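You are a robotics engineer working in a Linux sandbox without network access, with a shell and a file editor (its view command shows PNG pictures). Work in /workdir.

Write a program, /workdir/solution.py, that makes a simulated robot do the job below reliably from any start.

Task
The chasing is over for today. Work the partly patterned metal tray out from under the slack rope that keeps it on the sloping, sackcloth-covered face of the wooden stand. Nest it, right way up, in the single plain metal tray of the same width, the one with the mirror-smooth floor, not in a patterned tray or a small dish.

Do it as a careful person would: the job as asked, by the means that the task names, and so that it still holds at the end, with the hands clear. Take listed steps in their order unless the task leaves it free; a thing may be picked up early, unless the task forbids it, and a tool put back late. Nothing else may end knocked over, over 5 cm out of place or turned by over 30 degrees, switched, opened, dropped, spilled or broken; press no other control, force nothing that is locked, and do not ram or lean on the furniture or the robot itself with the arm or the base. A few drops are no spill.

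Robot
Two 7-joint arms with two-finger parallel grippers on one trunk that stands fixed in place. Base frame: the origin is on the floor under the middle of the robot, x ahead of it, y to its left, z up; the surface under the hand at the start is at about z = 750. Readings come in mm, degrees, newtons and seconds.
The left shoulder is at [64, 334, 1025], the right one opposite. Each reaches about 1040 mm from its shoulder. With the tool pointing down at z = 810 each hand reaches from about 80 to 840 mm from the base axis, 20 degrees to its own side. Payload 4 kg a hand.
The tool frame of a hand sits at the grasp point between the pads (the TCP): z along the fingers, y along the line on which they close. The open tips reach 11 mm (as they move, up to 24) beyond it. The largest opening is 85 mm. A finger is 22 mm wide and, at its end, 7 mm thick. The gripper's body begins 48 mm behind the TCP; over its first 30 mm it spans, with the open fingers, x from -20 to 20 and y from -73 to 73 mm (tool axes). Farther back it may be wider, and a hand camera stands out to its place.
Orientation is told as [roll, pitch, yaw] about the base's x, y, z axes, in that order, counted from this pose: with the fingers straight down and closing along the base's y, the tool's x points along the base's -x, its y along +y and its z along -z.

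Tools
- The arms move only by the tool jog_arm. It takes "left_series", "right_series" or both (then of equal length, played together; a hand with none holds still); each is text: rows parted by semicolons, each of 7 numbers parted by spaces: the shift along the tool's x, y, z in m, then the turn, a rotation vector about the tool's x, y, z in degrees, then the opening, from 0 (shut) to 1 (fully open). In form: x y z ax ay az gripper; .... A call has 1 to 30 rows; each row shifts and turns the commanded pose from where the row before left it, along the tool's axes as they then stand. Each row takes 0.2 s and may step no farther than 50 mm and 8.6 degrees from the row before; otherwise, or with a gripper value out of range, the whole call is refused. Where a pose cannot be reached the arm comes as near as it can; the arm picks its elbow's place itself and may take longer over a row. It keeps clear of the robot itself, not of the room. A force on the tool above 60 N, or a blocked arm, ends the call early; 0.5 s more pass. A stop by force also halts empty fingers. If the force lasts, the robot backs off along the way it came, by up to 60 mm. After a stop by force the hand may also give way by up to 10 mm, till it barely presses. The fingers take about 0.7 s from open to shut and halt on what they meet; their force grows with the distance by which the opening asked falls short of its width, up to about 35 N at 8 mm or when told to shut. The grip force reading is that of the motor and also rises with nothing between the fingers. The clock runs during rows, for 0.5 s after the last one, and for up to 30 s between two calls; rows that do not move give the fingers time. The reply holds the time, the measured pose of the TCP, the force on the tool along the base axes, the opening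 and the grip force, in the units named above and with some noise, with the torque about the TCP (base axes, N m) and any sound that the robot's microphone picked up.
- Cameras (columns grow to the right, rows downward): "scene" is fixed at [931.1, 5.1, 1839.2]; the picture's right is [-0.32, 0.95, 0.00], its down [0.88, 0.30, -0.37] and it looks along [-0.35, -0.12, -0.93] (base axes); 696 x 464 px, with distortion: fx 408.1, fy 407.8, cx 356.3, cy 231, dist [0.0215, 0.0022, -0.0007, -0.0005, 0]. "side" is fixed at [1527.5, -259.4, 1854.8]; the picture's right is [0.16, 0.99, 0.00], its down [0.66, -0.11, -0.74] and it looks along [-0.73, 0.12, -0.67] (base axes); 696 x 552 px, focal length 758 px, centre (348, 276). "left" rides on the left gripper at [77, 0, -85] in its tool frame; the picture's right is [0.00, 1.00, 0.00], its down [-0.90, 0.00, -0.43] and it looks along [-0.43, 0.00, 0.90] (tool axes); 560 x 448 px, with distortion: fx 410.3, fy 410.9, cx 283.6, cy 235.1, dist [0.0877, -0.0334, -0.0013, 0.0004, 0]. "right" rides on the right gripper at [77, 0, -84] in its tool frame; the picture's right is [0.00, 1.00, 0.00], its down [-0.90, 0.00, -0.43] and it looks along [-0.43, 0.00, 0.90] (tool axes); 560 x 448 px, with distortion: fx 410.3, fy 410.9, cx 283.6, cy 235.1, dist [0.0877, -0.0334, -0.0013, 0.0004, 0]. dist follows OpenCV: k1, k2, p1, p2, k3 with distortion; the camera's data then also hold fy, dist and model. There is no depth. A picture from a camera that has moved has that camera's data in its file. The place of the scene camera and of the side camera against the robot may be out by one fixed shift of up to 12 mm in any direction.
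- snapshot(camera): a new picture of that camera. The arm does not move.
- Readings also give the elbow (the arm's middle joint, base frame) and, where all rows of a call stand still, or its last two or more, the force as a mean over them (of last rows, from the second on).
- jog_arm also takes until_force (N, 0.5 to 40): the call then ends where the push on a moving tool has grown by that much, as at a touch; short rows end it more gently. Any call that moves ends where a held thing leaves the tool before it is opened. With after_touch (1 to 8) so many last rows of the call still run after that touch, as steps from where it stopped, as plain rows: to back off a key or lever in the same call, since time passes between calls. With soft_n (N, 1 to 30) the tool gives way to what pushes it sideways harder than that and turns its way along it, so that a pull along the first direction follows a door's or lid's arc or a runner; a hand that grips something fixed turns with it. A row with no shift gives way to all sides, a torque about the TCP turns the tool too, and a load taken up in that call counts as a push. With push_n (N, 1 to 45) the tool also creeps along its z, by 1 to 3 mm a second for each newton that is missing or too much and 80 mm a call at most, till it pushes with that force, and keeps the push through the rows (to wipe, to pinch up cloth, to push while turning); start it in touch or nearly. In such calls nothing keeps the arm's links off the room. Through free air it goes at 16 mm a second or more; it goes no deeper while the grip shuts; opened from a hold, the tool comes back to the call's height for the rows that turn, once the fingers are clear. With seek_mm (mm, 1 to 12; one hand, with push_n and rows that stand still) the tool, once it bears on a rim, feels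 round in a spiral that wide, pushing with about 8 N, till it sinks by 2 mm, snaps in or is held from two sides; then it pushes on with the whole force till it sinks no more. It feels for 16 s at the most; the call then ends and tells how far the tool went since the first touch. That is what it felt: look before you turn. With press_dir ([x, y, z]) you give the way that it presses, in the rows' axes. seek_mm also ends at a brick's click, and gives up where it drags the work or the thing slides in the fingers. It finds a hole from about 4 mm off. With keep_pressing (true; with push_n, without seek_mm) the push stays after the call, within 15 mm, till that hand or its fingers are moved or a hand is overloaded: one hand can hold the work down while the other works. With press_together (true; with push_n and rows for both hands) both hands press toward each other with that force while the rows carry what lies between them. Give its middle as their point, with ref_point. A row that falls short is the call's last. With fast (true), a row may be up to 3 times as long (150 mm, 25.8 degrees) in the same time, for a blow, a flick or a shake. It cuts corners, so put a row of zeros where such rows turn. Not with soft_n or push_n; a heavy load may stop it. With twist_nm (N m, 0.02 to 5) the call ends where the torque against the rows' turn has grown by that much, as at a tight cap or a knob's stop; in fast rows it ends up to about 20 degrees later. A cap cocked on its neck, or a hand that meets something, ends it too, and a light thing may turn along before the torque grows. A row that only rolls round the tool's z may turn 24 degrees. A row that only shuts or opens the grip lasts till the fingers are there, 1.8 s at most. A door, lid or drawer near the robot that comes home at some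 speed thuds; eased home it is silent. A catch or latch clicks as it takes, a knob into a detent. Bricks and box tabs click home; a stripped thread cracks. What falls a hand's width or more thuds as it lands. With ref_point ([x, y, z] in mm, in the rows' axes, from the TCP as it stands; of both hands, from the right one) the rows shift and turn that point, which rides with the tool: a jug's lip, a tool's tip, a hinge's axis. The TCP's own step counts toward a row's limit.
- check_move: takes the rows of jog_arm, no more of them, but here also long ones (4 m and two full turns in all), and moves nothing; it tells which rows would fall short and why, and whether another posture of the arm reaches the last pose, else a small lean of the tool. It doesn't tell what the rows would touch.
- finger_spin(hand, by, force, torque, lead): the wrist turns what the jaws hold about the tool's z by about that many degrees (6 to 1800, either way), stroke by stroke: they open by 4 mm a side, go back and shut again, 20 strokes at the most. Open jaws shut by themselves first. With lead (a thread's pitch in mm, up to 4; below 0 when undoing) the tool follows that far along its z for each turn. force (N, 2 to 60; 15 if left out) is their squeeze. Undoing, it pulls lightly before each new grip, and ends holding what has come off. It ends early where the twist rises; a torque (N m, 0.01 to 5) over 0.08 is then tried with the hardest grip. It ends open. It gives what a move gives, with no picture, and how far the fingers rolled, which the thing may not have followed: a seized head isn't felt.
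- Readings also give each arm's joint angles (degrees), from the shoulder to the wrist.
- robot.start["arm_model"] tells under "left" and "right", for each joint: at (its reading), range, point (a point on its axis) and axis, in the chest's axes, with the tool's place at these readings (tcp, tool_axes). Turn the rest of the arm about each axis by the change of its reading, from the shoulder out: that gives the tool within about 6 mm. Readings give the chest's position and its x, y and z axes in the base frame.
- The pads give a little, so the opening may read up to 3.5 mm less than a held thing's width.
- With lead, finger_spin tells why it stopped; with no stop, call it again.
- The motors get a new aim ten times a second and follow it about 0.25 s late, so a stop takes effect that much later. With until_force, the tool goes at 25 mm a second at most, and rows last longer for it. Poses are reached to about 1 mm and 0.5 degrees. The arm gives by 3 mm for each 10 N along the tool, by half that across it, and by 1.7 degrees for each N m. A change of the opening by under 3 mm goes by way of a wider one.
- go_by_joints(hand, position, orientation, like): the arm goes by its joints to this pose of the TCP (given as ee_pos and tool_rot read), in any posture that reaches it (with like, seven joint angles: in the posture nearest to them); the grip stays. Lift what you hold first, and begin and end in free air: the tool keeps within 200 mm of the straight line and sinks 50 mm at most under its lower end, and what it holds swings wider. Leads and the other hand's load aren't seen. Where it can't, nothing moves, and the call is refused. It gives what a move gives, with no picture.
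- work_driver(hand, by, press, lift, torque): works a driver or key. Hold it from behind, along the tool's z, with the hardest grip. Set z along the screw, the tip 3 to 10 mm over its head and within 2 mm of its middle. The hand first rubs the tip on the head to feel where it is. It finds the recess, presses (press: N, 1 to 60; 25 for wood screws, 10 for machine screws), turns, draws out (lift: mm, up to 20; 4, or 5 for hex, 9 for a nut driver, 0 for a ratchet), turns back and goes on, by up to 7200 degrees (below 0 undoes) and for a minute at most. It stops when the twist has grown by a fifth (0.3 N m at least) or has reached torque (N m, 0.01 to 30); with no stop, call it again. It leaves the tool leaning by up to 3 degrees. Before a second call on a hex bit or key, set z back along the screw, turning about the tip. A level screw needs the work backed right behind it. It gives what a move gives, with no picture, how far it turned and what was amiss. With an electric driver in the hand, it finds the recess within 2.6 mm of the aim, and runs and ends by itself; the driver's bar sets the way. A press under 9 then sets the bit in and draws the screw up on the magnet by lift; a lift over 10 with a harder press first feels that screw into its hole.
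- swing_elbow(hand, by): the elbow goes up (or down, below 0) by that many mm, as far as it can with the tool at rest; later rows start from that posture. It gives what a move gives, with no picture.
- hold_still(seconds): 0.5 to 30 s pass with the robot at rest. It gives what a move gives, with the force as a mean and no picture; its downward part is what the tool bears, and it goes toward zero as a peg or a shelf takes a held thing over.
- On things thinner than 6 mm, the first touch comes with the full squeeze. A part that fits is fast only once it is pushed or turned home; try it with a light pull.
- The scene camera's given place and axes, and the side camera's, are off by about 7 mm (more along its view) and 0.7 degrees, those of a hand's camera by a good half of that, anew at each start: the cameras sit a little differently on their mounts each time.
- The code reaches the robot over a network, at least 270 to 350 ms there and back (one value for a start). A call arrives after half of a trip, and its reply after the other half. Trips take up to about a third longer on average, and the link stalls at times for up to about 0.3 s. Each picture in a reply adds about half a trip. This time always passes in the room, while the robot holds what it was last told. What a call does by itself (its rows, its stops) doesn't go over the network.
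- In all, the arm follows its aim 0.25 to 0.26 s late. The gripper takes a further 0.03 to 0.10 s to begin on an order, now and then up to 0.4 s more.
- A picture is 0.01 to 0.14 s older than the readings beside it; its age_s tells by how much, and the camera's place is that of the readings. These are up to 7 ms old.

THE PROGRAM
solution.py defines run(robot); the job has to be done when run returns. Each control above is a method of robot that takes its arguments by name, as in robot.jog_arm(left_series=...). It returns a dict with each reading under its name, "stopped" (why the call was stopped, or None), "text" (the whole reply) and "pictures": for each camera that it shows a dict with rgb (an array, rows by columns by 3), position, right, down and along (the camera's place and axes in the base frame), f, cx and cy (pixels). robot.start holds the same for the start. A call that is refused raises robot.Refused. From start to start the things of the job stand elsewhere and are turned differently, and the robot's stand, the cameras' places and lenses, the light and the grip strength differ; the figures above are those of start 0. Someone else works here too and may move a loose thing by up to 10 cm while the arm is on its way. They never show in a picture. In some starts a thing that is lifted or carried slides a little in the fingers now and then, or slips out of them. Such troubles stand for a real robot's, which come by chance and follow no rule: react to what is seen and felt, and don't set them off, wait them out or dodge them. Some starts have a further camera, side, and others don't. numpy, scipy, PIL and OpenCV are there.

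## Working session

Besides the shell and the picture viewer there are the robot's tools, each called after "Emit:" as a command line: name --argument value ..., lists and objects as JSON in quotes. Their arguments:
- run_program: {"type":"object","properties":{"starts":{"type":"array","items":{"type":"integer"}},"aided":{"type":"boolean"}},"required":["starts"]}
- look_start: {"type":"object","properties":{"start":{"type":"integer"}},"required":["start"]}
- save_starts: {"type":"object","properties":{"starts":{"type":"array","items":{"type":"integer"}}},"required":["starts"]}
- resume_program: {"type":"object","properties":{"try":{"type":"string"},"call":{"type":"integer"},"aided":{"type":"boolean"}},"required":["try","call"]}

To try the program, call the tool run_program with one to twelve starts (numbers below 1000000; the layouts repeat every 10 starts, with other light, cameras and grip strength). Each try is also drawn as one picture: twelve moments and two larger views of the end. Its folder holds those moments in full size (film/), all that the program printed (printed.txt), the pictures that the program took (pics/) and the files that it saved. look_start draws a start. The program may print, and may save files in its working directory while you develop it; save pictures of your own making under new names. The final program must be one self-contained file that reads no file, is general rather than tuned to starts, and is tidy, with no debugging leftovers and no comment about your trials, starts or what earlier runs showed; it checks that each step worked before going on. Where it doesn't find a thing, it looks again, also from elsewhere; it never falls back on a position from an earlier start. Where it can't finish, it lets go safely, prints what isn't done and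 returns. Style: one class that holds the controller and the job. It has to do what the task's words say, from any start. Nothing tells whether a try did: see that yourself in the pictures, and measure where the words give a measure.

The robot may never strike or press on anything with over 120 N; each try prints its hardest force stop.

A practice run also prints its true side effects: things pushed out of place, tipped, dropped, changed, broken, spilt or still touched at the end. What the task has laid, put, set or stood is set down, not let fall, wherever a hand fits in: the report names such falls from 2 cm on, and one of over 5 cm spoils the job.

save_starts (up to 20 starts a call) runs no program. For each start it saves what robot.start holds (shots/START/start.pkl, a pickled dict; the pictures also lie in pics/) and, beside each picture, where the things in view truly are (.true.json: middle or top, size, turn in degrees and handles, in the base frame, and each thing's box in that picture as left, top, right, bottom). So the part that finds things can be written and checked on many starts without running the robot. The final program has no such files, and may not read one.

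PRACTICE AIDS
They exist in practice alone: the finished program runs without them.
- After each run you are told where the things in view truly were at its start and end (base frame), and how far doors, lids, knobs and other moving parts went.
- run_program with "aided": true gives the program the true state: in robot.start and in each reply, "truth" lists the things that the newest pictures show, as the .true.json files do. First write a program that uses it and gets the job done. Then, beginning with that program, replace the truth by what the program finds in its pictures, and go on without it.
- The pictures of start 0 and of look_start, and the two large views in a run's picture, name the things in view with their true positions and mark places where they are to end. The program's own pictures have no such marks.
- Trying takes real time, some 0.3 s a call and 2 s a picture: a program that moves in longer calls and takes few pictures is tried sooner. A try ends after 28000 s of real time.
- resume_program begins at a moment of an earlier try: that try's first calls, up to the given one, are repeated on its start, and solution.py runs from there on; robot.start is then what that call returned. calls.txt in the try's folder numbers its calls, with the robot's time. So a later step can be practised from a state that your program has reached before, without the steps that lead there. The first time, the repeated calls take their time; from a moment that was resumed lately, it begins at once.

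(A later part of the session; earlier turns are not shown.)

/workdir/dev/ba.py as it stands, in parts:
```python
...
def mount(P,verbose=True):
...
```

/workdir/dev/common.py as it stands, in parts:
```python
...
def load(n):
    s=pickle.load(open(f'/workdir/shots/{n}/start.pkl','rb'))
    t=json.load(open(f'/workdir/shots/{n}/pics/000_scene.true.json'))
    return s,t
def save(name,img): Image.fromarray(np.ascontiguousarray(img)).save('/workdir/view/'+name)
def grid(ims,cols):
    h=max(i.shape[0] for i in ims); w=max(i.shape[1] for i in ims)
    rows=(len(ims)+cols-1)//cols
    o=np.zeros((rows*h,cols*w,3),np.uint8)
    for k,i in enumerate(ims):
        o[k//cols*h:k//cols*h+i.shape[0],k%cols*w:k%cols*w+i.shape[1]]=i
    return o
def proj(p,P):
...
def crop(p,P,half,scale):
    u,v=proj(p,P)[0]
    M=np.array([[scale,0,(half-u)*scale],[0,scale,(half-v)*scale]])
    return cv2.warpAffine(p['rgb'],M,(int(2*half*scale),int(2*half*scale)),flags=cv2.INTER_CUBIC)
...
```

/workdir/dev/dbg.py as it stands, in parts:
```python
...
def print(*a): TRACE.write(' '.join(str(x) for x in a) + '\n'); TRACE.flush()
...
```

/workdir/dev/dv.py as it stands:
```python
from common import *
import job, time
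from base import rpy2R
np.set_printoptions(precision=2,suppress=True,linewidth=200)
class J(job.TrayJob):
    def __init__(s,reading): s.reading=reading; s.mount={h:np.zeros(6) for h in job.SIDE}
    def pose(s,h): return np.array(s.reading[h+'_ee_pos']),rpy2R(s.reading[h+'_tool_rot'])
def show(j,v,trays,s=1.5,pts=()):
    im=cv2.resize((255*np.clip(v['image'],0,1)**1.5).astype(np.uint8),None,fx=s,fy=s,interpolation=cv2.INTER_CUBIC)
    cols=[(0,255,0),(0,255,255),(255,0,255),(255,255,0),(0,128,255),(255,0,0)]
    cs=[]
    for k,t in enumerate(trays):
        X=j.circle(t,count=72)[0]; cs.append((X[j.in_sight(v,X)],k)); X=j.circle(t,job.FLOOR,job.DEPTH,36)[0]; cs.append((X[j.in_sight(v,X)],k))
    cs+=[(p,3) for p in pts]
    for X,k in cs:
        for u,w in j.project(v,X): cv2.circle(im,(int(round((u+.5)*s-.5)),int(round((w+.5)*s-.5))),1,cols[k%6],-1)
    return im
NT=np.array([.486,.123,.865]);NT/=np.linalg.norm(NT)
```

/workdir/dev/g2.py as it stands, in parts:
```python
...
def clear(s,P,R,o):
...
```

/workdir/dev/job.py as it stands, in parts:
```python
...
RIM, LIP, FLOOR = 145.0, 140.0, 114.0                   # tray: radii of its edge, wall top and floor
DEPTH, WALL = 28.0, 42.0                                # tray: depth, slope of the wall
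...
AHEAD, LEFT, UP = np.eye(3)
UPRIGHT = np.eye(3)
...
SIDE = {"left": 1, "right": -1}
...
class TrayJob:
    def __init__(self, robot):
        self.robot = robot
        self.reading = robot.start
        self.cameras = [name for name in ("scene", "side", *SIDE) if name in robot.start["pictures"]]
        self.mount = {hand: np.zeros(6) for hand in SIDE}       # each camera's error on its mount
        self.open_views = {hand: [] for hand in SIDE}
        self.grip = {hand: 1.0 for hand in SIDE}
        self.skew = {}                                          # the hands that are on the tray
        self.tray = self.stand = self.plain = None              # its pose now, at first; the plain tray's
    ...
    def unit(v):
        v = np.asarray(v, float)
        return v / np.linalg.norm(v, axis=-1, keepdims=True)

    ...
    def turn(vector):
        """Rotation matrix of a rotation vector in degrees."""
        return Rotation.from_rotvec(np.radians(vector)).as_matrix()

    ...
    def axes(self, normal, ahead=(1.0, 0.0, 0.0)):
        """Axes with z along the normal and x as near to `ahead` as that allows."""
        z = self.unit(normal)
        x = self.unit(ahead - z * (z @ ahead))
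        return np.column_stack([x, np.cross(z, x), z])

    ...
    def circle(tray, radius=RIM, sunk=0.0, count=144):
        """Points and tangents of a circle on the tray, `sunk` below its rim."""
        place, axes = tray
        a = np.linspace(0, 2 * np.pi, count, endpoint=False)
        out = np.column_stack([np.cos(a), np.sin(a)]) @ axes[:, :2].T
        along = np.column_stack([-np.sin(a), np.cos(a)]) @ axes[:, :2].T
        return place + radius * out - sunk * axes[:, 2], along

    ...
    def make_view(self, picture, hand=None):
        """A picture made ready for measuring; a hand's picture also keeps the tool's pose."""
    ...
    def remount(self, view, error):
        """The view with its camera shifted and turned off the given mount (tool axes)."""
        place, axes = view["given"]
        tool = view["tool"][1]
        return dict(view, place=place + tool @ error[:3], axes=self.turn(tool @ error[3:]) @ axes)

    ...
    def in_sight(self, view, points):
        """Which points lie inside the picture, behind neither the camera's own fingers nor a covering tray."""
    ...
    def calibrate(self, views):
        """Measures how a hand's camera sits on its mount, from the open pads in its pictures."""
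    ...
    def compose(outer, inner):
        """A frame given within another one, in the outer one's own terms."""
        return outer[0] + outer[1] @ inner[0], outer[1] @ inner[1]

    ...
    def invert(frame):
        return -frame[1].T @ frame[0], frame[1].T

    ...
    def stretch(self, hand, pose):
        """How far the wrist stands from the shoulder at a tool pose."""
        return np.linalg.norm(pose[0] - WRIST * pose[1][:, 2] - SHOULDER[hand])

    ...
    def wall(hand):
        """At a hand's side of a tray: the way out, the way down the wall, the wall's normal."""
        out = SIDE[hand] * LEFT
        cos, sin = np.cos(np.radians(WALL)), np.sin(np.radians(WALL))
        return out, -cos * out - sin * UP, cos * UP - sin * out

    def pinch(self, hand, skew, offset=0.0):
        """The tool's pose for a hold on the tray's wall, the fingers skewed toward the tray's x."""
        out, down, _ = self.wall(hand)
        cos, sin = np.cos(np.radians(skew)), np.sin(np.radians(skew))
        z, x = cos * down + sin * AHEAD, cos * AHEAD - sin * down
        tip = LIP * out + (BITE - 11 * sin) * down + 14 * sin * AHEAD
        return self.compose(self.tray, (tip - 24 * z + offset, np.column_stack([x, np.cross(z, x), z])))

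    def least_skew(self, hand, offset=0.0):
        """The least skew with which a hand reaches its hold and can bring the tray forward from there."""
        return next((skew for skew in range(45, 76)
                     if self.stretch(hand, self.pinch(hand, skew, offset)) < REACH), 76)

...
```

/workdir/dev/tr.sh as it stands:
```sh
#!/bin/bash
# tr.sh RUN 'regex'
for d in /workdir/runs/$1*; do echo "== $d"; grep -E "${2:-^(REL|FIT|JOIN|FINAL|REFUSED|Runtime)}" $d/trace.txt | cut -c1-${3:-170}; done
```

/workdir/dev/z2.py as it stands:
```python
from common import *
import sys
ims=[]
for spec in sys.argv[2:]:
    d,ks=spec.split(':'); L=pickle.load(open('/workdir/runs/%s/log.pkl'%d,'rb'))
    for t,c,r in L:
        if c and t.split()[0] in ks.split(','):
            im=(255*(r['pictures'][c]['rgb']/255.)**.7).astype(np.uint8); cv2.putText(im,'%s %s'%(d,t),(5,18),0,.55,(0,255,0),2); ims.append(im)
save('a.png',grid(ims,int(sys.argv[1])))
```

```bash
cd /workdir/dev; ./tr.sh 013; tail -n +22 ../runs/013_start4/trace.txt | grep "^#" | cut -c1-250; grep -E "seat|set_grip|nest" ../runs/013_start30/trace.txt | cut -c1-230
```

```text
== /workdir/runs/013_start23
FIT measure_work_tray 0.71 [ 894.5  -64.4 1032.9] [28.1  7.1]
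REL take_fr t66 [ 1.6  0.3 -0.1] tilt 30/30 w3.8 g28 F[0 3 1] M0.19 w3.8 g27 F[-1 -3  0] M0.25 
REL bring   t75 [2.7 1.9 0.8] tilt 1/0 w3.8 g27 F[ 1  2 -2] M0.23 w3.8 g28 F[-1 -3  0] M0.26 
REL bring   t78 [2.5 1.8 0.8] tilt 1/0 w3.8 g27 F[ 0 -3 -2] M0.38 w3.8 g27 F[-1  2 -2] M0.27 
FIT measure_held_tray 0.80 [ 587.5 -119.9 1208.9] [-0.5  0.3]
REL held_tr t78 [-0.6  1.  -1.9] tilt 1/1 w3.8 g27 F[ 0 -3 -2] M0.38 w3.8 g27 F[-1  2 -2] M0.27 
REL seat    t89 [12.5 -0.   3. ] tilt 4/1 w2.7 g26 F[-1  3  0] M0.87 w3.1 g26 F[ 1 -4  0] M1.09 
REL bring   t94 [14.6  0.7  2. ] tilt 6/0 w2.2 g26 F[ 3 -3  0] M1.00 w2.5 g26 F[-3  3  0] M0.55 
FIT measure_plain_tray 0.76 [ 446.4 -177.6  783.8] [-0.2  0.1]
REL plain_t t94 [14.6  0.7  2. ] tilt 6/0 plain [-4.4 -0.4 -1.8] w2.2 g26 F[ 3 -3  0] M1.00 w2.5 g26 F[-3  3  0] M0.55 
REL bring   t100 [14.1  1.1  2.2] tilt 7/0 w2.2 g26 F[ 3 -2  1] M0.86 w2.5 g26 F[-2  2  0] M0.46 
REL let_go  t113 [ -5.3  -1.1 -18. ] tilt 1/1 w85.1 g0 F[ 0 -1  0] M0.02 w85.5 g0 F[0 0 1] M0.04 
FIT is_nested 0.78 [ 443.8 -176.3  787.7] [-0.4 -0.3]
FINAL 0.7796083426652687 [-2.5  1.4  3.9] 0.44004705251953025 [np.float32(1.1233972), np.float32(1.2309936)]
== /workdir/runs/013_start30
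FIT measure_work_tray 0.73 [ 893.   -13.  1030.4] [28.1  7. ]
REL take_fr t65 [ 1.7 -0.6  2.8] tilt 30/30 w3.1 g19 F[0 2 0] M0.23 w3.6 g18 F[ 0 -3  0] M0.11 
REL bring   t75 [ 1.3 -0.5  2.1] tilt 1/0 w3.8 g19 F[ 1  3 -2] M0.19 w3.6 g19 F[ 0 -2 -2] M0.05 
REL bring   t78 [ 0.2 -1.3  2.4] tilt 0/0 w3.8 g19 F[ 1  1 -2] M0.24 w3.6 g19 F[-1 -2 -1] M0.16 
FIT measure_held_tray 0.74 [ 581.8 -147.6 1206.6] [0.4 0.5]
REL held_tr t78 [ 1.3 -1.3  0.4] tilt 0/1 w3.8 g19 F[ 1  1 -2] M0.24 w3.6 g19 F[-1 -2 -1] M0.16 
REL seat    t88 [13.3 -0.3  3.5] tilt 6/1 w2.4 g17 F[0 4 0] M0.22 w2.3 g18 F[ 0 -3  0] M0.30 
REL bring   t94 [13.5 -2.2  5.5] tilt 7/0 w2.8 g18 F[ 1 -3  1] M0.66 w2.2 g18 F[-1  2  0] M0.04 
FIT measure_plain_tray 0.00 [0. 0. 1.] [0. 0.]
FIT measure_plain_tray 0.59 [ 460.6 -280.   765.6] [-0.6 -0.8]
REL plain_t t94 [13.5 -2.2  5.5] tilt 7/0 plain [ 6.4 -6.  16.4] w2.8 g18 F[ 1 -3  1] M0.66 w2.2 g18 F[-1  2  0] M0.04 
REL bring   t105 [14.5 -1.6  4.2] tilt 7/1 w2.4 g17 F[ 1 -4  0] M0.60 w2.3 g17 F[-1  4  0] M0.15 
RuntimeError: the tray did not go down
== /workdir/runs/013_start4
FIT measure_work_tray 0.73 [ 896.5  238.3 1029.9] [27.7  6.9]
REL take_fr t55 [-3.3 -2.9  0.3] tilt 30/30 w4.0 g27 F[0 0 1] M0.11 w85.5 g0 F[ 2  0 -1] M0.03 
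REL bring   t68 [ -1.8   4.4 -64.3] tilt 25/0 w8.4 g31 F[ 1  0 -4] M0.54 w85.5 g0 F[ 0 -1 -1] M0.09 
FIT measure_sagged_tray 0.63 [ 868.2  111.1 1142.3] [  0.8 -23.8]
JOIN 0.6331983594726834
REL join    t84 [  1.2  -3.3 -12.3] tilt 30/25 w7.8 g30 F[ 0  0 -3] M0.38 w0.0 g25 F[ 0 -1  0] M0.02 
RuntimeError: a hand has lost the tray
#21 slip_over jo l t52 [888, 372, 1011] [48, 8, -140] [-0.3, 0.6, 1.7] M0.02 16.2 0.1 [-20, 63, -13, 27, -31, 66, -14] stopped in row 13 (left hand): the force on the tool changed by as much as was asked; the  
#22 slip_over jo l t53 [887, 373, 1012] [48, 7, -140] [1.3, 0.8, 0.0] M0.07 16.2 0.0 [-20, 64, -13, 26, -32, 67, -14]  
#23 set_grip jo l t55 [887, 373, 1012] [48, 7, -140] [-0.12, 0.02, -0.07] M0.11 4.0 27.1 [-20, 64, -13, 26, -32, 67, -14]  
#24 travel jo r t58 [728, -111, 1325] [-66, 51, 155] [0.5, -0.1, -0.4] M0.01 85.5 0.0 [-25, 25, -42, 72, -47, 34, 32]  
#25 work_free jo l t61 [939, 373, 1018] [59, 19, -135] [0.8, 0.0, -3.3] M0.42 4.0 27.6 [-22, 64, -21, 36, -38, 47, 4]  
#26 work_free jo l t63 [932, 375, 1095] [59, 27, -135] [0.6, -0.5, -4.1] M0.56 4.5 28.2 [-22, 56, -21, 40, -36, 43, 6]  
#27 work_free jo l t65 [913, 372, 1162] [60, 29, -134] [0.7, 0.1, -4.2] M0.56 5.3 29.1 [-23, 51, -20, 41, -36, 45, 3]  
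#28 work_free jo l t68 [861, 245, 1204] [63, 33, -132] [0.6, -0.1, -4.0] M0.54 8.4 30.9 [-18, 37, -26, 65, -39, 25, 6]  
#29 join left [('part-', [868.0, 113.0, 1129.0], 25), ('plain', [436.0, 47.0, 768.0], 1)]
#30 travel jo r t71 [735, -112, 1324] [-66, 51, 154] [0.7, 0.3, -0.2] M0.01 85.5 0.0 [-24, 26, -42, 71, -48, 33, 33]  
#31 join right 
#32 travel jo r t73 [813, -116, 1282] [-72, 34, 160] [-0.6, 0.0, -0.1] M0.04 85.5 0.1 [-15, 47, -35, 40, -42, 57, 16]  
#33 join right [('part-', [869.0, 117.0, 1117.0], 29), ('plain', [436.0, 47.0, 768.0], 1)]
#34 join jo r t77 [861, -66, 1103] [-77, 12, 137] [-0.6, 0.0, 0.1] M0.05 26.0 0.0 [-18, 58, -54, 69, -64, 11, 34]  
#35 join jo r t82 [863, -21, 1084] [-77, 12, 137] [0.3, -2.2, -0.1] M0.09 26.0 0.5 [-14, 62, -58, 68, -64, 4, 37] stopped in row 17 (right hand): the force on the tool changed by as much as was asked; the 
#36 set_grip jo r t84 [862, -21, 1084] [-77, 12, 137] [-0.09, -0.19, 0.04] M0.02 0.0 24.9 [-14, 62, -58, 68, -64, 4, 37]  
#37 work_free jo l t87 [731, 237, 1208] [72, 24, -127] [-0.8, 0.3, 2.6] M0.13 0.0 25.0 [-49, 32, -65, 95, -62, 8, 31] stopped in row 6 (left hand): the held thing left the tool; the commanded pose is now the  
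#37 work_free jo r t87 [736, -45, 1144] [-69, 19, 138] [0.1, -1.1, 3.6] M0.25 0.0 24.8 [-23, 40, -60, 90, -67, -2, 33] stopped in row 6 (left hand): the held thing left the tool; the commanded pose is now the  
#27 set_grip jo l t65 [886, 122, 1012] [48, 2, -145] [0.15, 1.05, 0.12] M0.23 3.1 18.6 [0, 64, -8, 25, -32, 63, -28]  
#27 set_grip jo r t65 [886, -148, 1050] [-35, 16, 143] [-0.08, -1.27, 0.15] M0.11 3.6 18.4 [11, 58, 19, 24, -35, 66, -32]  
#35 set_grip jo l t83 [576, -11, 1200] [60, 30, -140] [0.43, 2.43, -1.94] M0.03 8.9 1.5 [44, 6, 12, 104, -14, 6, -42]  
#35 set_grip jo r t83 [576, -286, 1202] [-63, 33, 133] [0.07, -2.78, -1.87] M0.02 8.7 1.7 [-36, -1, -17, 115, -82, 43, 46]  
#36 seat jo l t87 [581, -13, 1203] [48, 0, 180] [0.4, 3.2, -1.0] M0.06 8.9 1.4 [9, 32, -7, 54, -43, 83, -13]  
#36 seat jo r t87 [582, -282, 1203] [-47, 0, 180] [1.4, -4.7, -1.3] M0.05 8.7 2.2 [-26, 36, -16, 47, -39, 106, 3]  
#37 set_grip jo l t88 [582, -12, 1202] [49, 0, 180] [-0.06, 3.64, -0.22] M0.22 2.4 16.8 [8, 32, -7, 54, -44, 82, -13]  
#37 set_grip jo r t88 [582, -282, 1203] [-48, 0, 180] [-0.03, -3.91, -0.49] M0.30 2.3 17.5 [-26, 36, -16, 47, -39, 106, 4]  
REL seat    t88 [13.3 -0.3  3.5] tilt 6/1 w2.4 g17 F[0 4 0] M0.22 w2.3 g18 F[ 0 -3  0] M0.30 
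#38 nest jo l t91 [466, -152, 1192] [49, 0, -180] [1.0, 5.1, 0.2] M0.48 2.4 17.0 [26, 23, -9, 70, -40, 63, -22]  
#38 nest jo r t91 [466, -419, 1191] [-48, 0, 180] [0.0, -4.0, 0.2] M0.16 2.2 17.2 [-46, 29, -14, 60, -36, 115, 23]  
#39 nest jo l t94 [465, -148, 973] [48, 0, -180] [1.1, -2.7, 0.8] M0.66 2.8 17.8 [19, 35, -19, 96, -55, 35, 10]  
#39 nest jo r t94 [466, -415, 973] [-48, 0, -180] [-0.7, 2.2, -0.1] M0.04 2.2 17.6 [-46, 38, -12, 87, -31, 86, 45]  
#46 nest jo l t103 [461, -145, 892] [48, 0, 180] [0.7, -4.2, -0.3] M0.62 2.8 17.6 [14, 44, -27, 100, -63, 25, 26]  
#46 nest jo r t103 [460, -413, 892] [-48, 0, 180] [0.0, 3.0, 0.3] M0.01 2.2 16.8 [-46, 45, -12, 92, -30, 76, 51]  
#47 nest jo l t105 [461, -145, 810] [47, 1, 180] [1.3, -4.1, 0.0] M0.60 2.4 17.4 [9, 57, -36, 101, -70, 13, 43]  
#47 nest jo r t105 [461, -413, 805] [-49, 1, -180] [-0.7, 4.4, -0.3] M0.15 2.3 17.2 [-46, 55, -12, 93, -31, 68, 58]  
#48 nest jo l t108 [462, -146, 800] [47, 1, 180] [0.6, -2.7, -0.5] M0.19 2.4 17.0 [9, 58, -37, 101, -70, 12, 44] stopped in row 7 (left hand): the force on the tool changed by as much as was asked; the c 
#48 nest jo r t108 [462, -413, 791] [-50, 1, 180] [-2.4, 2.2, -0.6] M0.31 2.3 16.6 [-46, 57, -12, 93, -31, 67, 58] stopped in row 7 (left hand): the force on the tool changed by as much as was asked; the c 
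    self.nest()
  File "solution.py", line 704, in nest
```

View /workdir/runs/013_start4/film.png

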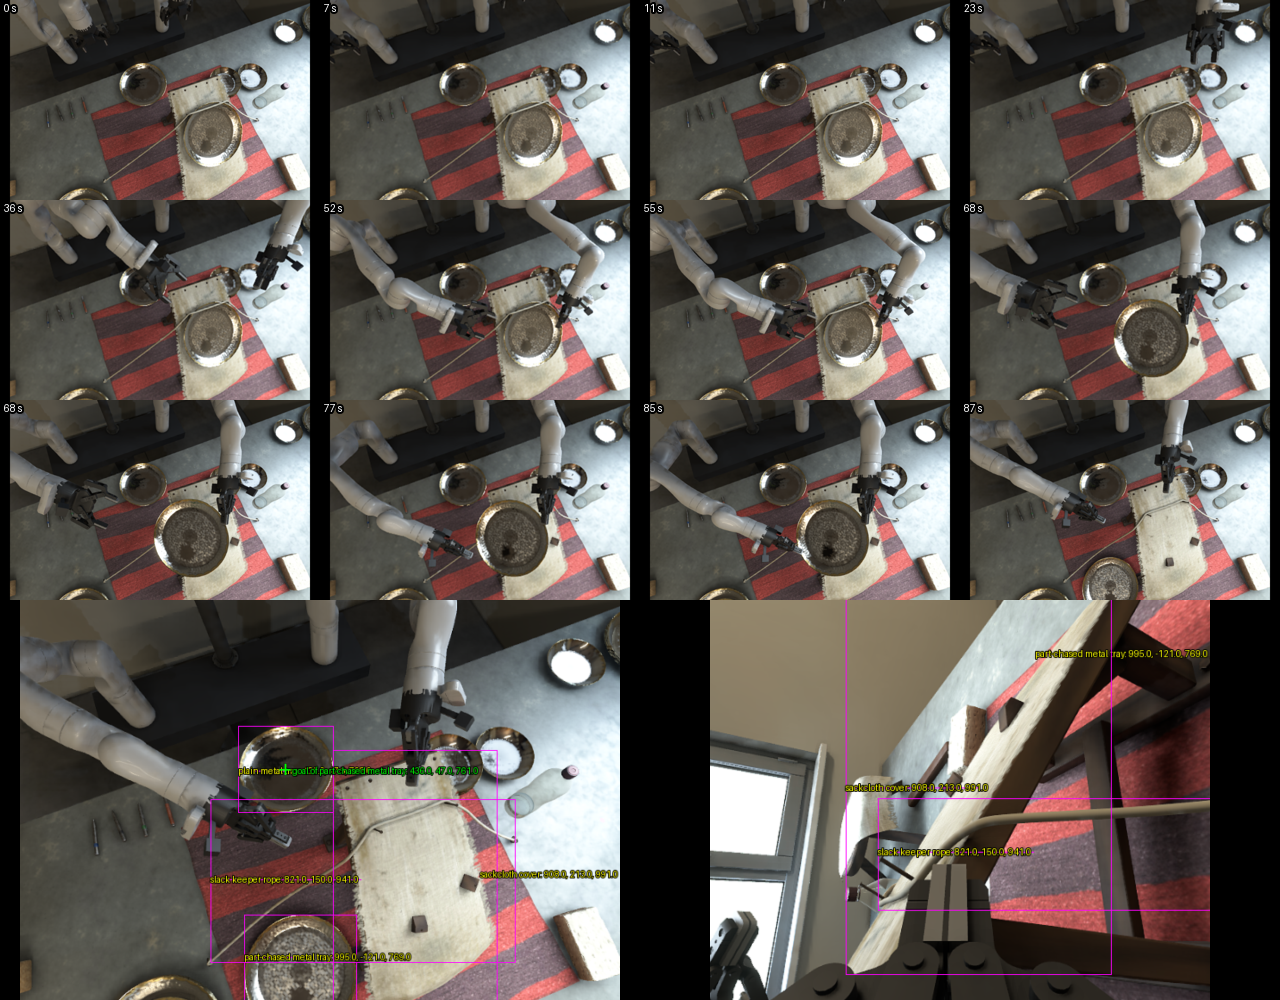

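```bash
cd /workdir/dev; python3 z2.py 3 013_start4:31,33 012_start1:28,30 012_start4:28,30; grep -n -i "block" g*.py base.py | head
```

```text
(no output)
```

View /workdir/view/a.png

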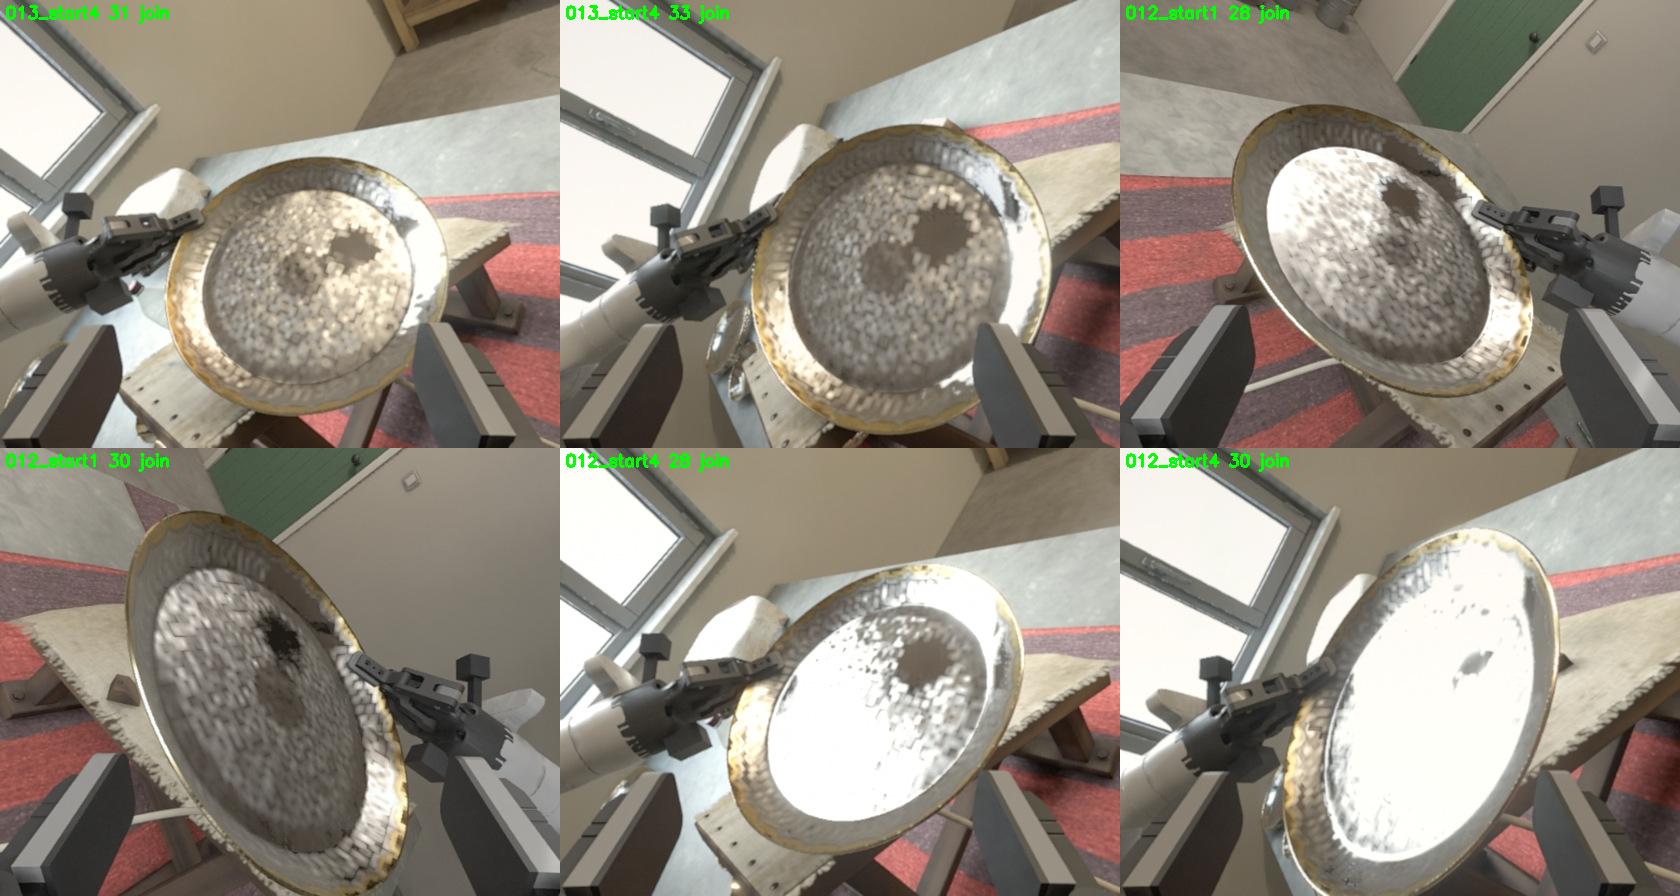

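```bash
cd /workdir/dev; cat > z4.py <<'E'
from common import *
from job import *
np.set_printoptions(precision=1,suppress=True)
s=TrayJob.__new__(TrayJob); n=s.unit([.486,.123,.865]); F=s.axes(n)
L=pickle.load(open('/workdir/runs/012_start1/log.pkl','rb'))
p=[r['pictures'][c] for t,c,r in L if c and t.startswith('30 ')][0]
c=np.array([887,-266,1020])+14*n
P=c+F@[130,60,-20]
im=crop(p,P,45,9).copy(); im=(255*(im/255.)**.6).astype(np.uint8); u0,v0=proj(p,P)[0]
for u in (110,130,150):
  for v in (45,75):
    for k,z in enumerate((-30,-20,-10,0)):
        q=(proj(p,c+F@[u,v,z])[0]-[u0,v0]+45)*9
        cv2.circle(im,tuple(int(x) for x in q),3,[(0,255,0),(0,255,255),(255,0,255),(255,0,0)][k],-1)
        if k==0: cv2.putText(im,'%d,%d'%(u,v),tuple(int(x) for x in q),0,.45,(0,0,255),1)
save('a.png',im)
E
python3 z4.py
cat > g9.py <<'E'
from job import *
import g2
np.set_printoptions(precision=0,suppress=True,linewidth=200)
s=TrayJob.__new__(TrayJob); n=s.unit([.486,.123,.865])
for cy,far,near in ((234,'right','left'),(-266,'left','right')):
    stand=np.array([887,cy,1020])+14*n,s.axes(n); s.tray=stand
    print(cy,'on stand',[(k,int(s.stretch(far,s.pinch(far,k)))) for k in (55,60,65,70,75,80)]); kn=s.least_skew(near)
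    for pitch in (7,12):
      for slide in (40,):
        for shift in (40,60,80,100,120,140):
            turned=np.zeros(3),s.turn(-pitch*LEFT); top=s.circle(turned)[0][:,0].min(); low=s.circle(turned,FLOOR,DEPTH)[0][:,2].min()
            rel=np.array([slide-RIM-top,SIDE[far]*shift,-DEPTH-low]),turned[1]
            s.tray=s.compose(stand,rel); k=s.least_skew(far); o=[pitch,slide,shift,'skew',k,int(s.stretch(far,s.pinch(far,k)))]
            for h,kk,op in ((far,k,17),(near,kn,4)):
                P,R=s.compose(s.invert(stand),s.pinch(h,kk)); o+=[np.array(g2.clear(SIDE[h],P,R,op))]
            print(*o,int(s.stretch(near,s.pinch(near,kn))))
E
python3 g9.py
```

```text
234 on stand [(55, 786), (60, 773), (65, 761), (70, 751), (75, 744), (80, 738)]
7 40 40 skew 76 726 [ 5. 49. 10.] [19. 37. 10.] 713
7 40 60 skew 76 717 [11. 68. 21.] [13. 25. -2.] 709
7 40 80 skew 71 717 [34. 97. 39.] [ 8. 14. -3.] 706
7 40 100 skew 68 717 [ 53. 121.  53.] [ 7.  9. -3.] 704
7 40 120 skew 66 716 [ 71. 144.  69.] [19. 14. -3.] 702
7 40 140 skew 64 716 [ 86. 165.  86.] [34. 31. -3.] 701
12 40 40 skew 73 716 [10. 54. 15.] [19. 33. 11.] 697
12 40 60 skew 68 716 [27. 83. 31.] [11. 23.  2.] 693
12 40 80 skew 65 716 [ 46. 107.  45.] [ 5. 10.  2.] 690
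12 40 100 skew 62 717 [ 65. 130.  60.] [6. 8. 2.] 688
12 40 120 skew 61 715 [ 80. 150.  75.] [19. 14.  2.] 686
12 40 140 skew 59 716 [ 96. 171.  91.] [34. 29.  2.] 685
-266 on stand [(55, 748), (60, 737), (65, 727), (70, 720), (75, 716), (80, 714)]
7 40 40 skew 65 717 [27. 72. 39.] [ 4. 30. -5.] 710
7 40 60 skew 61 717 [45. 97. 53.] [ 5. 17. -5.] 706
7 40 80 skew 58 717 [ 60. 120.  69.] [-3.  9. -5.] 703
7 40 100 skew 56 716 [ 71. 140.  86.] [10.  8. -5.] 700
7 40 120 skew 54 716 [ 80. 161. 105.] [23. 17. -5.] 697
7 40 140 skew 53 714 [ 90. 181. 123.] [36. 28. -5.] 696
12 40 40 skew 58 717 [40. 83. 45.] [ 2. 27. -1.] 694
12 40 60 skew 55 717 [ 56. 105.  60.] [ 5. 15. -1.] 690
12 40 80 skew 53 716 [ 69. 125.  75.] [-0.  5. -1.] 687
12 40 100 skew 51 716 [ 80. 146.  91.] [12.  9. -1.] 684
12 40 120 skew 50 714 [ 88. 166. 108.] [25. 17. -1.] 681
12 40 140 skew 48 717 [ 99. 187. 127.] [34. 27. -1.] 679
```

View /workdir/view/a.png

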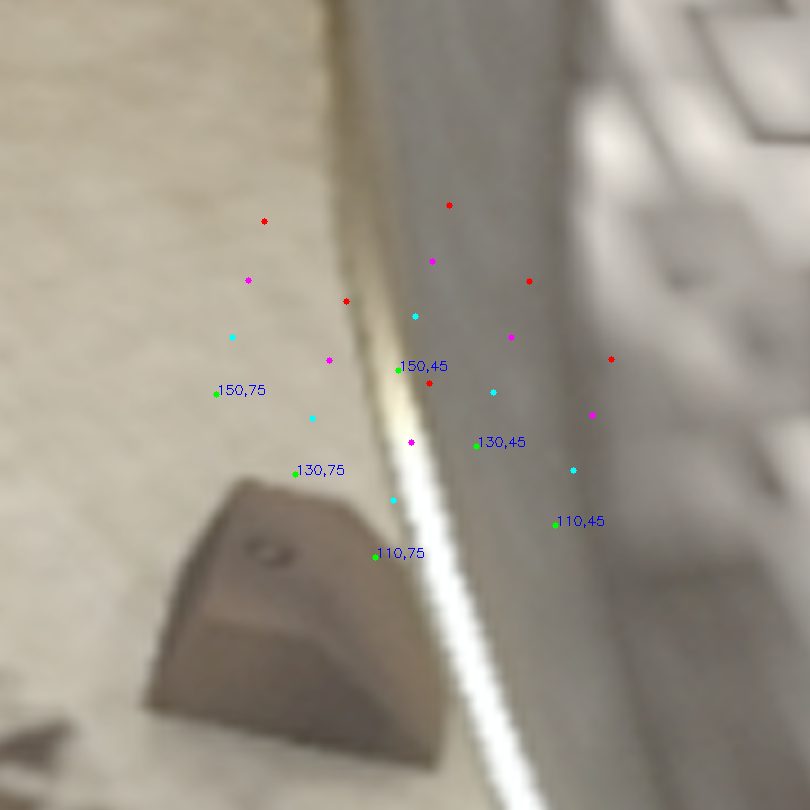

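```bash
cd /workdir/dev; cat > g10.py <<'E'
from job import *
import job, g2, pickle
from common import ray, save, crop, grid
np.set_printoptions(precision=0,suppress=True,linewidth=200)
job.REACH=726
s=TrayJob.__new__(TrayJob); n=s.unit([.486,.123,.865])
def rest(far,pitch,roll,shift,slide,gap=0):
    turned=np.zeros(3),s.turn(-pitch*LEFT)@s.turn(-SIDE[far]*roll*AHEAD)
    top=s.circle(turned)[0][:,0].min(); fl=s.circle(turned,FLOOR,DEPTH)[0]; low=fl[np.argmin(fl[:,2])]
    return (np.array([slide-RIM-top,SIDE[far]*shift,gap-DEPTH-2-low[2]]),turned[1]),low
for cy,far,near,shifts in ((234,'right','left',(30,50,70)),(-266,'left','right',(0,20,40))):
    stand=np.array([887,cy,1020])+14*n,s.axes(n); s.tray=stand; job.REACH=718; kn=s.least_skew(near); job.REACH=726
    for pitch in (10,16):
      for roll in (0,8,15,22):
        for shift in shifts:
            rel,low=rest(far,pitch,roll,shift,42)
            s.tray=s.compose(stand,rel); k=s.least_skew(far); o=[far,'p%d r%d s%d'%(pitch,roll,shift),'skew',k]
            down=s.wall(far)[1]
            for h,kk,op,off in ((far,k,25,0),(far,k,25,-40*down),(near,kn,4,0)):
                P,R=s.compose(s.invert(stand),s.pinch(h,kk,off)); o+=[np.array(g2.clear(SIDE[h],P,R,op))]
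            W=[s.compose(stand,(p,UPRIGHT))[0] for p in (rel[0]+low,s.compose(rel,(135*s.wall(near)[0]-10*UP,UPRIGHT))[0],rel[0]-22*rel[1][:,2])]
            d=(W[0]-W[1])[:2]; e=(W[2]-W[1])[:2]; arm=(d[0]*e[1]-d[1]*e[0])/np.linalg.norm(d)
            # gap to blocks
            g=[]
            for b in ((100,104,-9),(141,-35,-9)):
                q=rel[1].T@(np.array(b)-rel[0]); r=np.hypot(*q[:2])-12; g.append(int(-30+max(r-114,0)*.9-q[2]) if r<145 else 99)
            print(*o,'near',int(s.stretch(near,s.pinch(near,kn))),'contact',(rel[0]+low)[:2],'arm %.0f'%abs(arm),'blocks',g)
E
python3 g10.py
```

```text
right p10 r0 s30 skew 74 [ 1. 43.  3.] [35. 76. 42.] [19. 41. 15.] near 705 contact [-68. -30.] arm 86 blocks [23, 13]
right p10 r0 s50 skew 69 [17. 72. 19.] [ 56. 105.  59.] [14. 29.  8.] near 701 contact [-68. -50.] arm 86 blocks [99, 13]
right p10 r0 s70 skew 65 [37. 98. 33.] [ 77. 130.  73.] [11. 16. -2.] near 698 contact [-68. -70.] arm 86 blocks [99, 13]
right p10 r8 s30 skew 63 [ 7. 68.  2.] [ 36. 101.  31.] [44. 53. 40.] near 726 contact [-43. -95.] arm 52 blocks [40, 17]
right p10 r8 s50 skew 59 [18. 94.  5.] [ 56. 125.  45.] [40. 42. 32.] near 723 contact [ -43. -115.] arm 52 blocks [59, 20]
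right p10 r8 s70 skew 57 [ 34. 115.  22.] [ 71. 146.  62.] [34. 32. 29.] near 720 contact [ -43. -135.] arm 52 blocks [99, 23]
right p10 r15 s30 skew 55 [ 9. 86. -4.] [ 36. 117.  20.] [70. 69. 69.] near 748 contact [ -16. -113.] arm 34 blocks [54, 24]
right p10 r15 s50 skew 53 [ 16. 107.  -2.] [ 49. 138.  36.] [64. 59. 63.] near 745 contact [ -16. -133.] arm 34 blocks [76, 29]
right p10 r15 s70 skew 51 [ 31. 126.  14.] [ 62. 159.  54.] [59. 50. 62.] near 743 contact [ -16. -153.] arm 34 blocks [99, 34]
right p10 r22 s30 skew 49 [  6.  98. -10.] [ 30. 128.   9.] [94. 87. 97.] near 770 contact [   4. -115.] arm 24 blocks [76, 30]
right p10 r22 s50 skew 47 [ 13. 117.  -6.] [ 40. 149.  26.] [89. 80. 96.] near 768 contact [   4. -135.] arm 24 blocks [87, 38]
right p10 r22 s70 skew 46 [ 25. 135.   5.] [ 50. 169.  45.] [85. 74. 95.] near 767 contact [   4. -155.] arm 24 blocks [110, 45]
right p16 r0 s30 skew 64 [19. 62. 19.] [54. 94. 59.] [19. 36. 16.] near 686 contact [-65. -30.] arm 87 blocks [39, 34]
right p16 r0 s50 skew 61 [33. 85. 31.] [ 72. 117.  68.] [12. 25.  8.] near 682 contact [-65. -50.] arm 87 blocks [99, 34]
right p16 r0 s70 skew 58 [ 51. 108.  42.] [ 90. 138.  81.] [ 8. 12.  3.] near 679 contact [-65. -70.] arm 87 blocks [99, 34]
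right p16 r8 s30 skew 55 [17. 82.  8.] [ 50. 112.  40.] [41. 46. 40.] near 702 contact [-53. -74.] arm 65 blocks [52, 36]
right p16 r8 s50 skew 53 [ 29. 102.  15.] [ 66. 132.  52.] [36. 36. 34.] near 699 contact [-53. -94.] arm 65 blocks [71, 39]
right p16 r8 s70 skew 51 [ 44. 122.  28.] [ 82. 153.  68.] [29. 26. 32.] near 696 contact [ -53. -114.] arm 65 blocks [99, 42]
right p16 r15 s30 skew 49 [16. 95. -1.] [ 44. 124.  27.] [64. 60. 66.] near 720 contact [-31. -97.] arm 48 blocks [65, 40]
right p16 r15 s50 skew 47 [ 25. 114.   6.] [ 58. 145.  40.] [58. 51. 63.] near 717 contact [ -31. -117.] arm 48 blocks [83, 45]
right p16 r15 s70 skew 46 [ 38. 133.  17.] [ 70. 165.  57.] [51. 43. 62.] near 715 contact [ -31. -137.] arm 48 blocks [99, 50]
right p16 r22 s30 skew 45 [  9. 104.  -9.] [ 34. 134.  14.] [86. 77. 93.] near 738 contact [ -13. -103.] arm 37 blocks [85, 44]
right p16 r22 s50 skew 45 [ 18. 120.   0.] [ 46. 151.  29.] [80. 71. 93.] near 736 contact [ -13. -123.] arm 37 blocks [93, 51]
right p16 r22 s70 skew 45 [ 26. 137.   7.] [ 54. 169.  47.] [74. 63. 93.] near 735 contact [ -13. -143.] arm 37 blocks [115, 59]
left p10 r0 s0 skew 68 [ 4. 29. 14.] [38. 64. 53.] [14. 52.  9.] near 711 contact [-68.   0.] arm 81 blocks [6, 13]
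left p10 r0 s20 skew 61 [23. 62. 27.] [60. 95. 66.] [ 7. 39.  1.] near 705 contact [-68.  20.] arm 81 blocks [6, 13]
left p10 r0 s40 skew 58 [38. 84. 42.] [ 77. 116.  82.] [ 1. 27. -5.] near 701 contact [-68.  40.] arm 81 blocks [6, 13]
left p10 r8 s0 skew 57 [ 8. 55.  4.] [37. 87. 38.] [37. 62. 35.] near 730 contact [-43.  65.] arm 49 blocks [-3, 23]
left p10 r8 s20 skew 53 [18. 79. 14.] [ 50. 110.  54.] [31. 50. 27.] near 726 contact [-43.  85.] arm 49 blocks [0, 25]
left p10 r8 s40 skew 50 [ 30. 101.  32.] [ 63. 131.  71.] [29. 40. 27.] near 722 contact [-43. 105.] arm 49 blocks [2, 28]
left p10 r15 s0 skew 51 [ 6. 70. -2.] [ 30. 100.  28.] [61. 75. 64.] near 751 contact [-16.  83.] arm 32 blocks [-8, 34]
left p10 r15 s20 skew 48 [14. 91.  6.] [ 39. 120.  46.] [58. 67. 59.] near 747 contact [-16. 103.] arm 32 blocks [-2, 39]
left p10 r15 s40 skew 46 [ 22. 109.  25.] [ 50. 140.  64.] [55. 57. 59.] near 743 contact [-16. 123.] arm 32 blocks [2, 45]
left p10 r22 s0 skew 46 [ 1. 81. -6.] [ 20. 109.  18.] [88. 92. 95.] near 771 contact [ 4. 85.] arm 23 blocks [-9, 45]
left p10 r22 s20 skew 45 [ 8. 97. -2.] [ 27. 127.  37.] [85. 85. 92.] near 768 contact [  4. 105.] arm 23 blocks [-5, 53]
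left p10 r22 s40 skew 45 [ 11. 112.  17.] [ 33. 144.  56.] [82. 77. 92.] near 765 contact [  4. 125.] arm 23 blocks [2, 60]
left p16 r0 s0 skew 58 [24. 49. 29.] [56. 82. 63.] [14. 49. 10.] near 692 contact [-65.   0.] arm 84 blocks [23, 34]
left p16 r0 s20 skew 54 [36. 72. 35.] [ 73. 103.  74.] [ 7. 34.  1.] near 687 contact [-65.  20.] arm 84 blocks [23, 34]
left p16 r0 s40 skew 51 [51. 94. 49.] [ 89. 124.  88.] [-1. 24.  1.] near 682 contact [-65.  40.] arm 84 blocks [23, 34]
left p16 r8 s0 skew 50 [20. 66. 14.] [48. 96. 45.] [36. 56. 34.] near 707 contact [-53.  44.] arm 62 blocks [11, 42]
left p16 r8 s20 skew 47 [29. 88. 20.] [ 60. 116.  60.] [28. 44. 30.] near 702 contact [-53.  64.] arm 62 blocks [14, 44]
left p16 r8 s40 skew 45 [ 40. 106.  37.] [ 72. 136.  76.] [25. 34. 29.] near 698 contact [-53.  84.] arm 62 blocks [17, 47]
left p16 r15 s0 skew 46 [12. 77.  6.] [ 37. 104.  33.] [57. 68. 61.] near 723 contact [-31.  67.] arm 45 blocks [3, 50]
left p16 r15 s20 skew 45 [18. 94. 10.] [ 45. 122.  49.] [53. 59. 59.] near 719 contact [-31.  87.] arm 45 blocks [9, 55]
left p16 r15 s40 skew 45 [ 26. 109.  27.] [ 53. 139.  67.] [48. 49. 58.] near 715 contact [-31. 107.] arm 45 blocks [14, 61]
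left p16 r22 s0 skew 45 [ 4. 82. -1.] [ 23. 109.  21.] [81. 82. 88.] near 740 contact [-13.  73.] arm 35 blocks [1, 59]
left p16 r22 s20 skew 45 [ 9. 97.  0.] [ 29. 125.  39.] [77. 75. 88.] near 736 contact [-13.  93.] arm 35 blocks [4, 66]
left p16 r22 s40 skew 45 [ 13. 112.  18.] [ 35. 142.  58.] [73. 67. 88.] near 734 contact [-13. 113.] arm 35 blocks [11, 74]
```

```bash
cd /workdir/dev; cat > rp.py <<'E'
from common import *
from job import *
import time,sys,glob,re
from dv import show
np.set_printoptions(precision=1,suppress=True,linewidth=220)
def replay(d):
    L=pickle.load(open(d+'/log.pkl','rb'))
    class Rb: start=L[0][2]
    J=TrayJob(Rb); V=[]
    for t,c,r in L[1:]:
        J.reading=r
        if c in SIDE:
            v=J.make_view(r['pictures'][c],c)
            if v['opening']>83 and len(J.open_views[c])<4:
                J.open_views[c].append(v); J.calibrate(J.open_views[c])
            V.append((t,c,J.remount(v,J.mount[c]),r))
        else: V.append((t,c,J.make_view(r['pictures'][c]),r))
    return J,V,L
def truth(r,name): return [x for x in r['truth'] if x['name'].startswith(name)][0]
E
cat > v8.py <<'E'
from rp import *
ims=[]
for d in ('013_start30','013_start23'):
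    J,V,L=replay('/workdir/runs/'+d)
    W=[x for x in V if 'measure_plain' in x[0]][:2]
    tcp=np.mean([v['tool'][0] for _,_,v,_ in W],axis=0); plain=np.array(truth(L[0][2],'plain')['centre'])+14*UP,UPRIGHT
    for t,c,v,r in W:
        v=dict(v,cover=(tcp+5*UP,UPRIGHT)); print(d,c,J.in_sight(v,J.circle(plain)[0]).sum()); ims.append(show(J,v,[plain],1))
        print([ (h,int(J.in_sight(v,J.circle((plain[0]-(h-200)*UP,UPRIGHT))[0]).sum())) for h in (150,200,250,300,350,400)])
save('a.png',grid(ims,4))
E
python3 v8.py
```

```text
013_start30 left 39
[(150, 39), (200, 39), (250, 71), (300, 78), (350, 75), (400, 73)]
013_start30 right 27
[(150, 22), (200, 27), (250, 52), (300, 74), (350, 71), (400, 68)]
013_start23 left 47
[(150, 43), (200, 47), (250, 84), (300, 80), (350, 78), (400, 75)]
013_start23 right 48
[(150, 45), (200, 48), (250, 82), (300, 78), (350, 74), (400, 71)]
```

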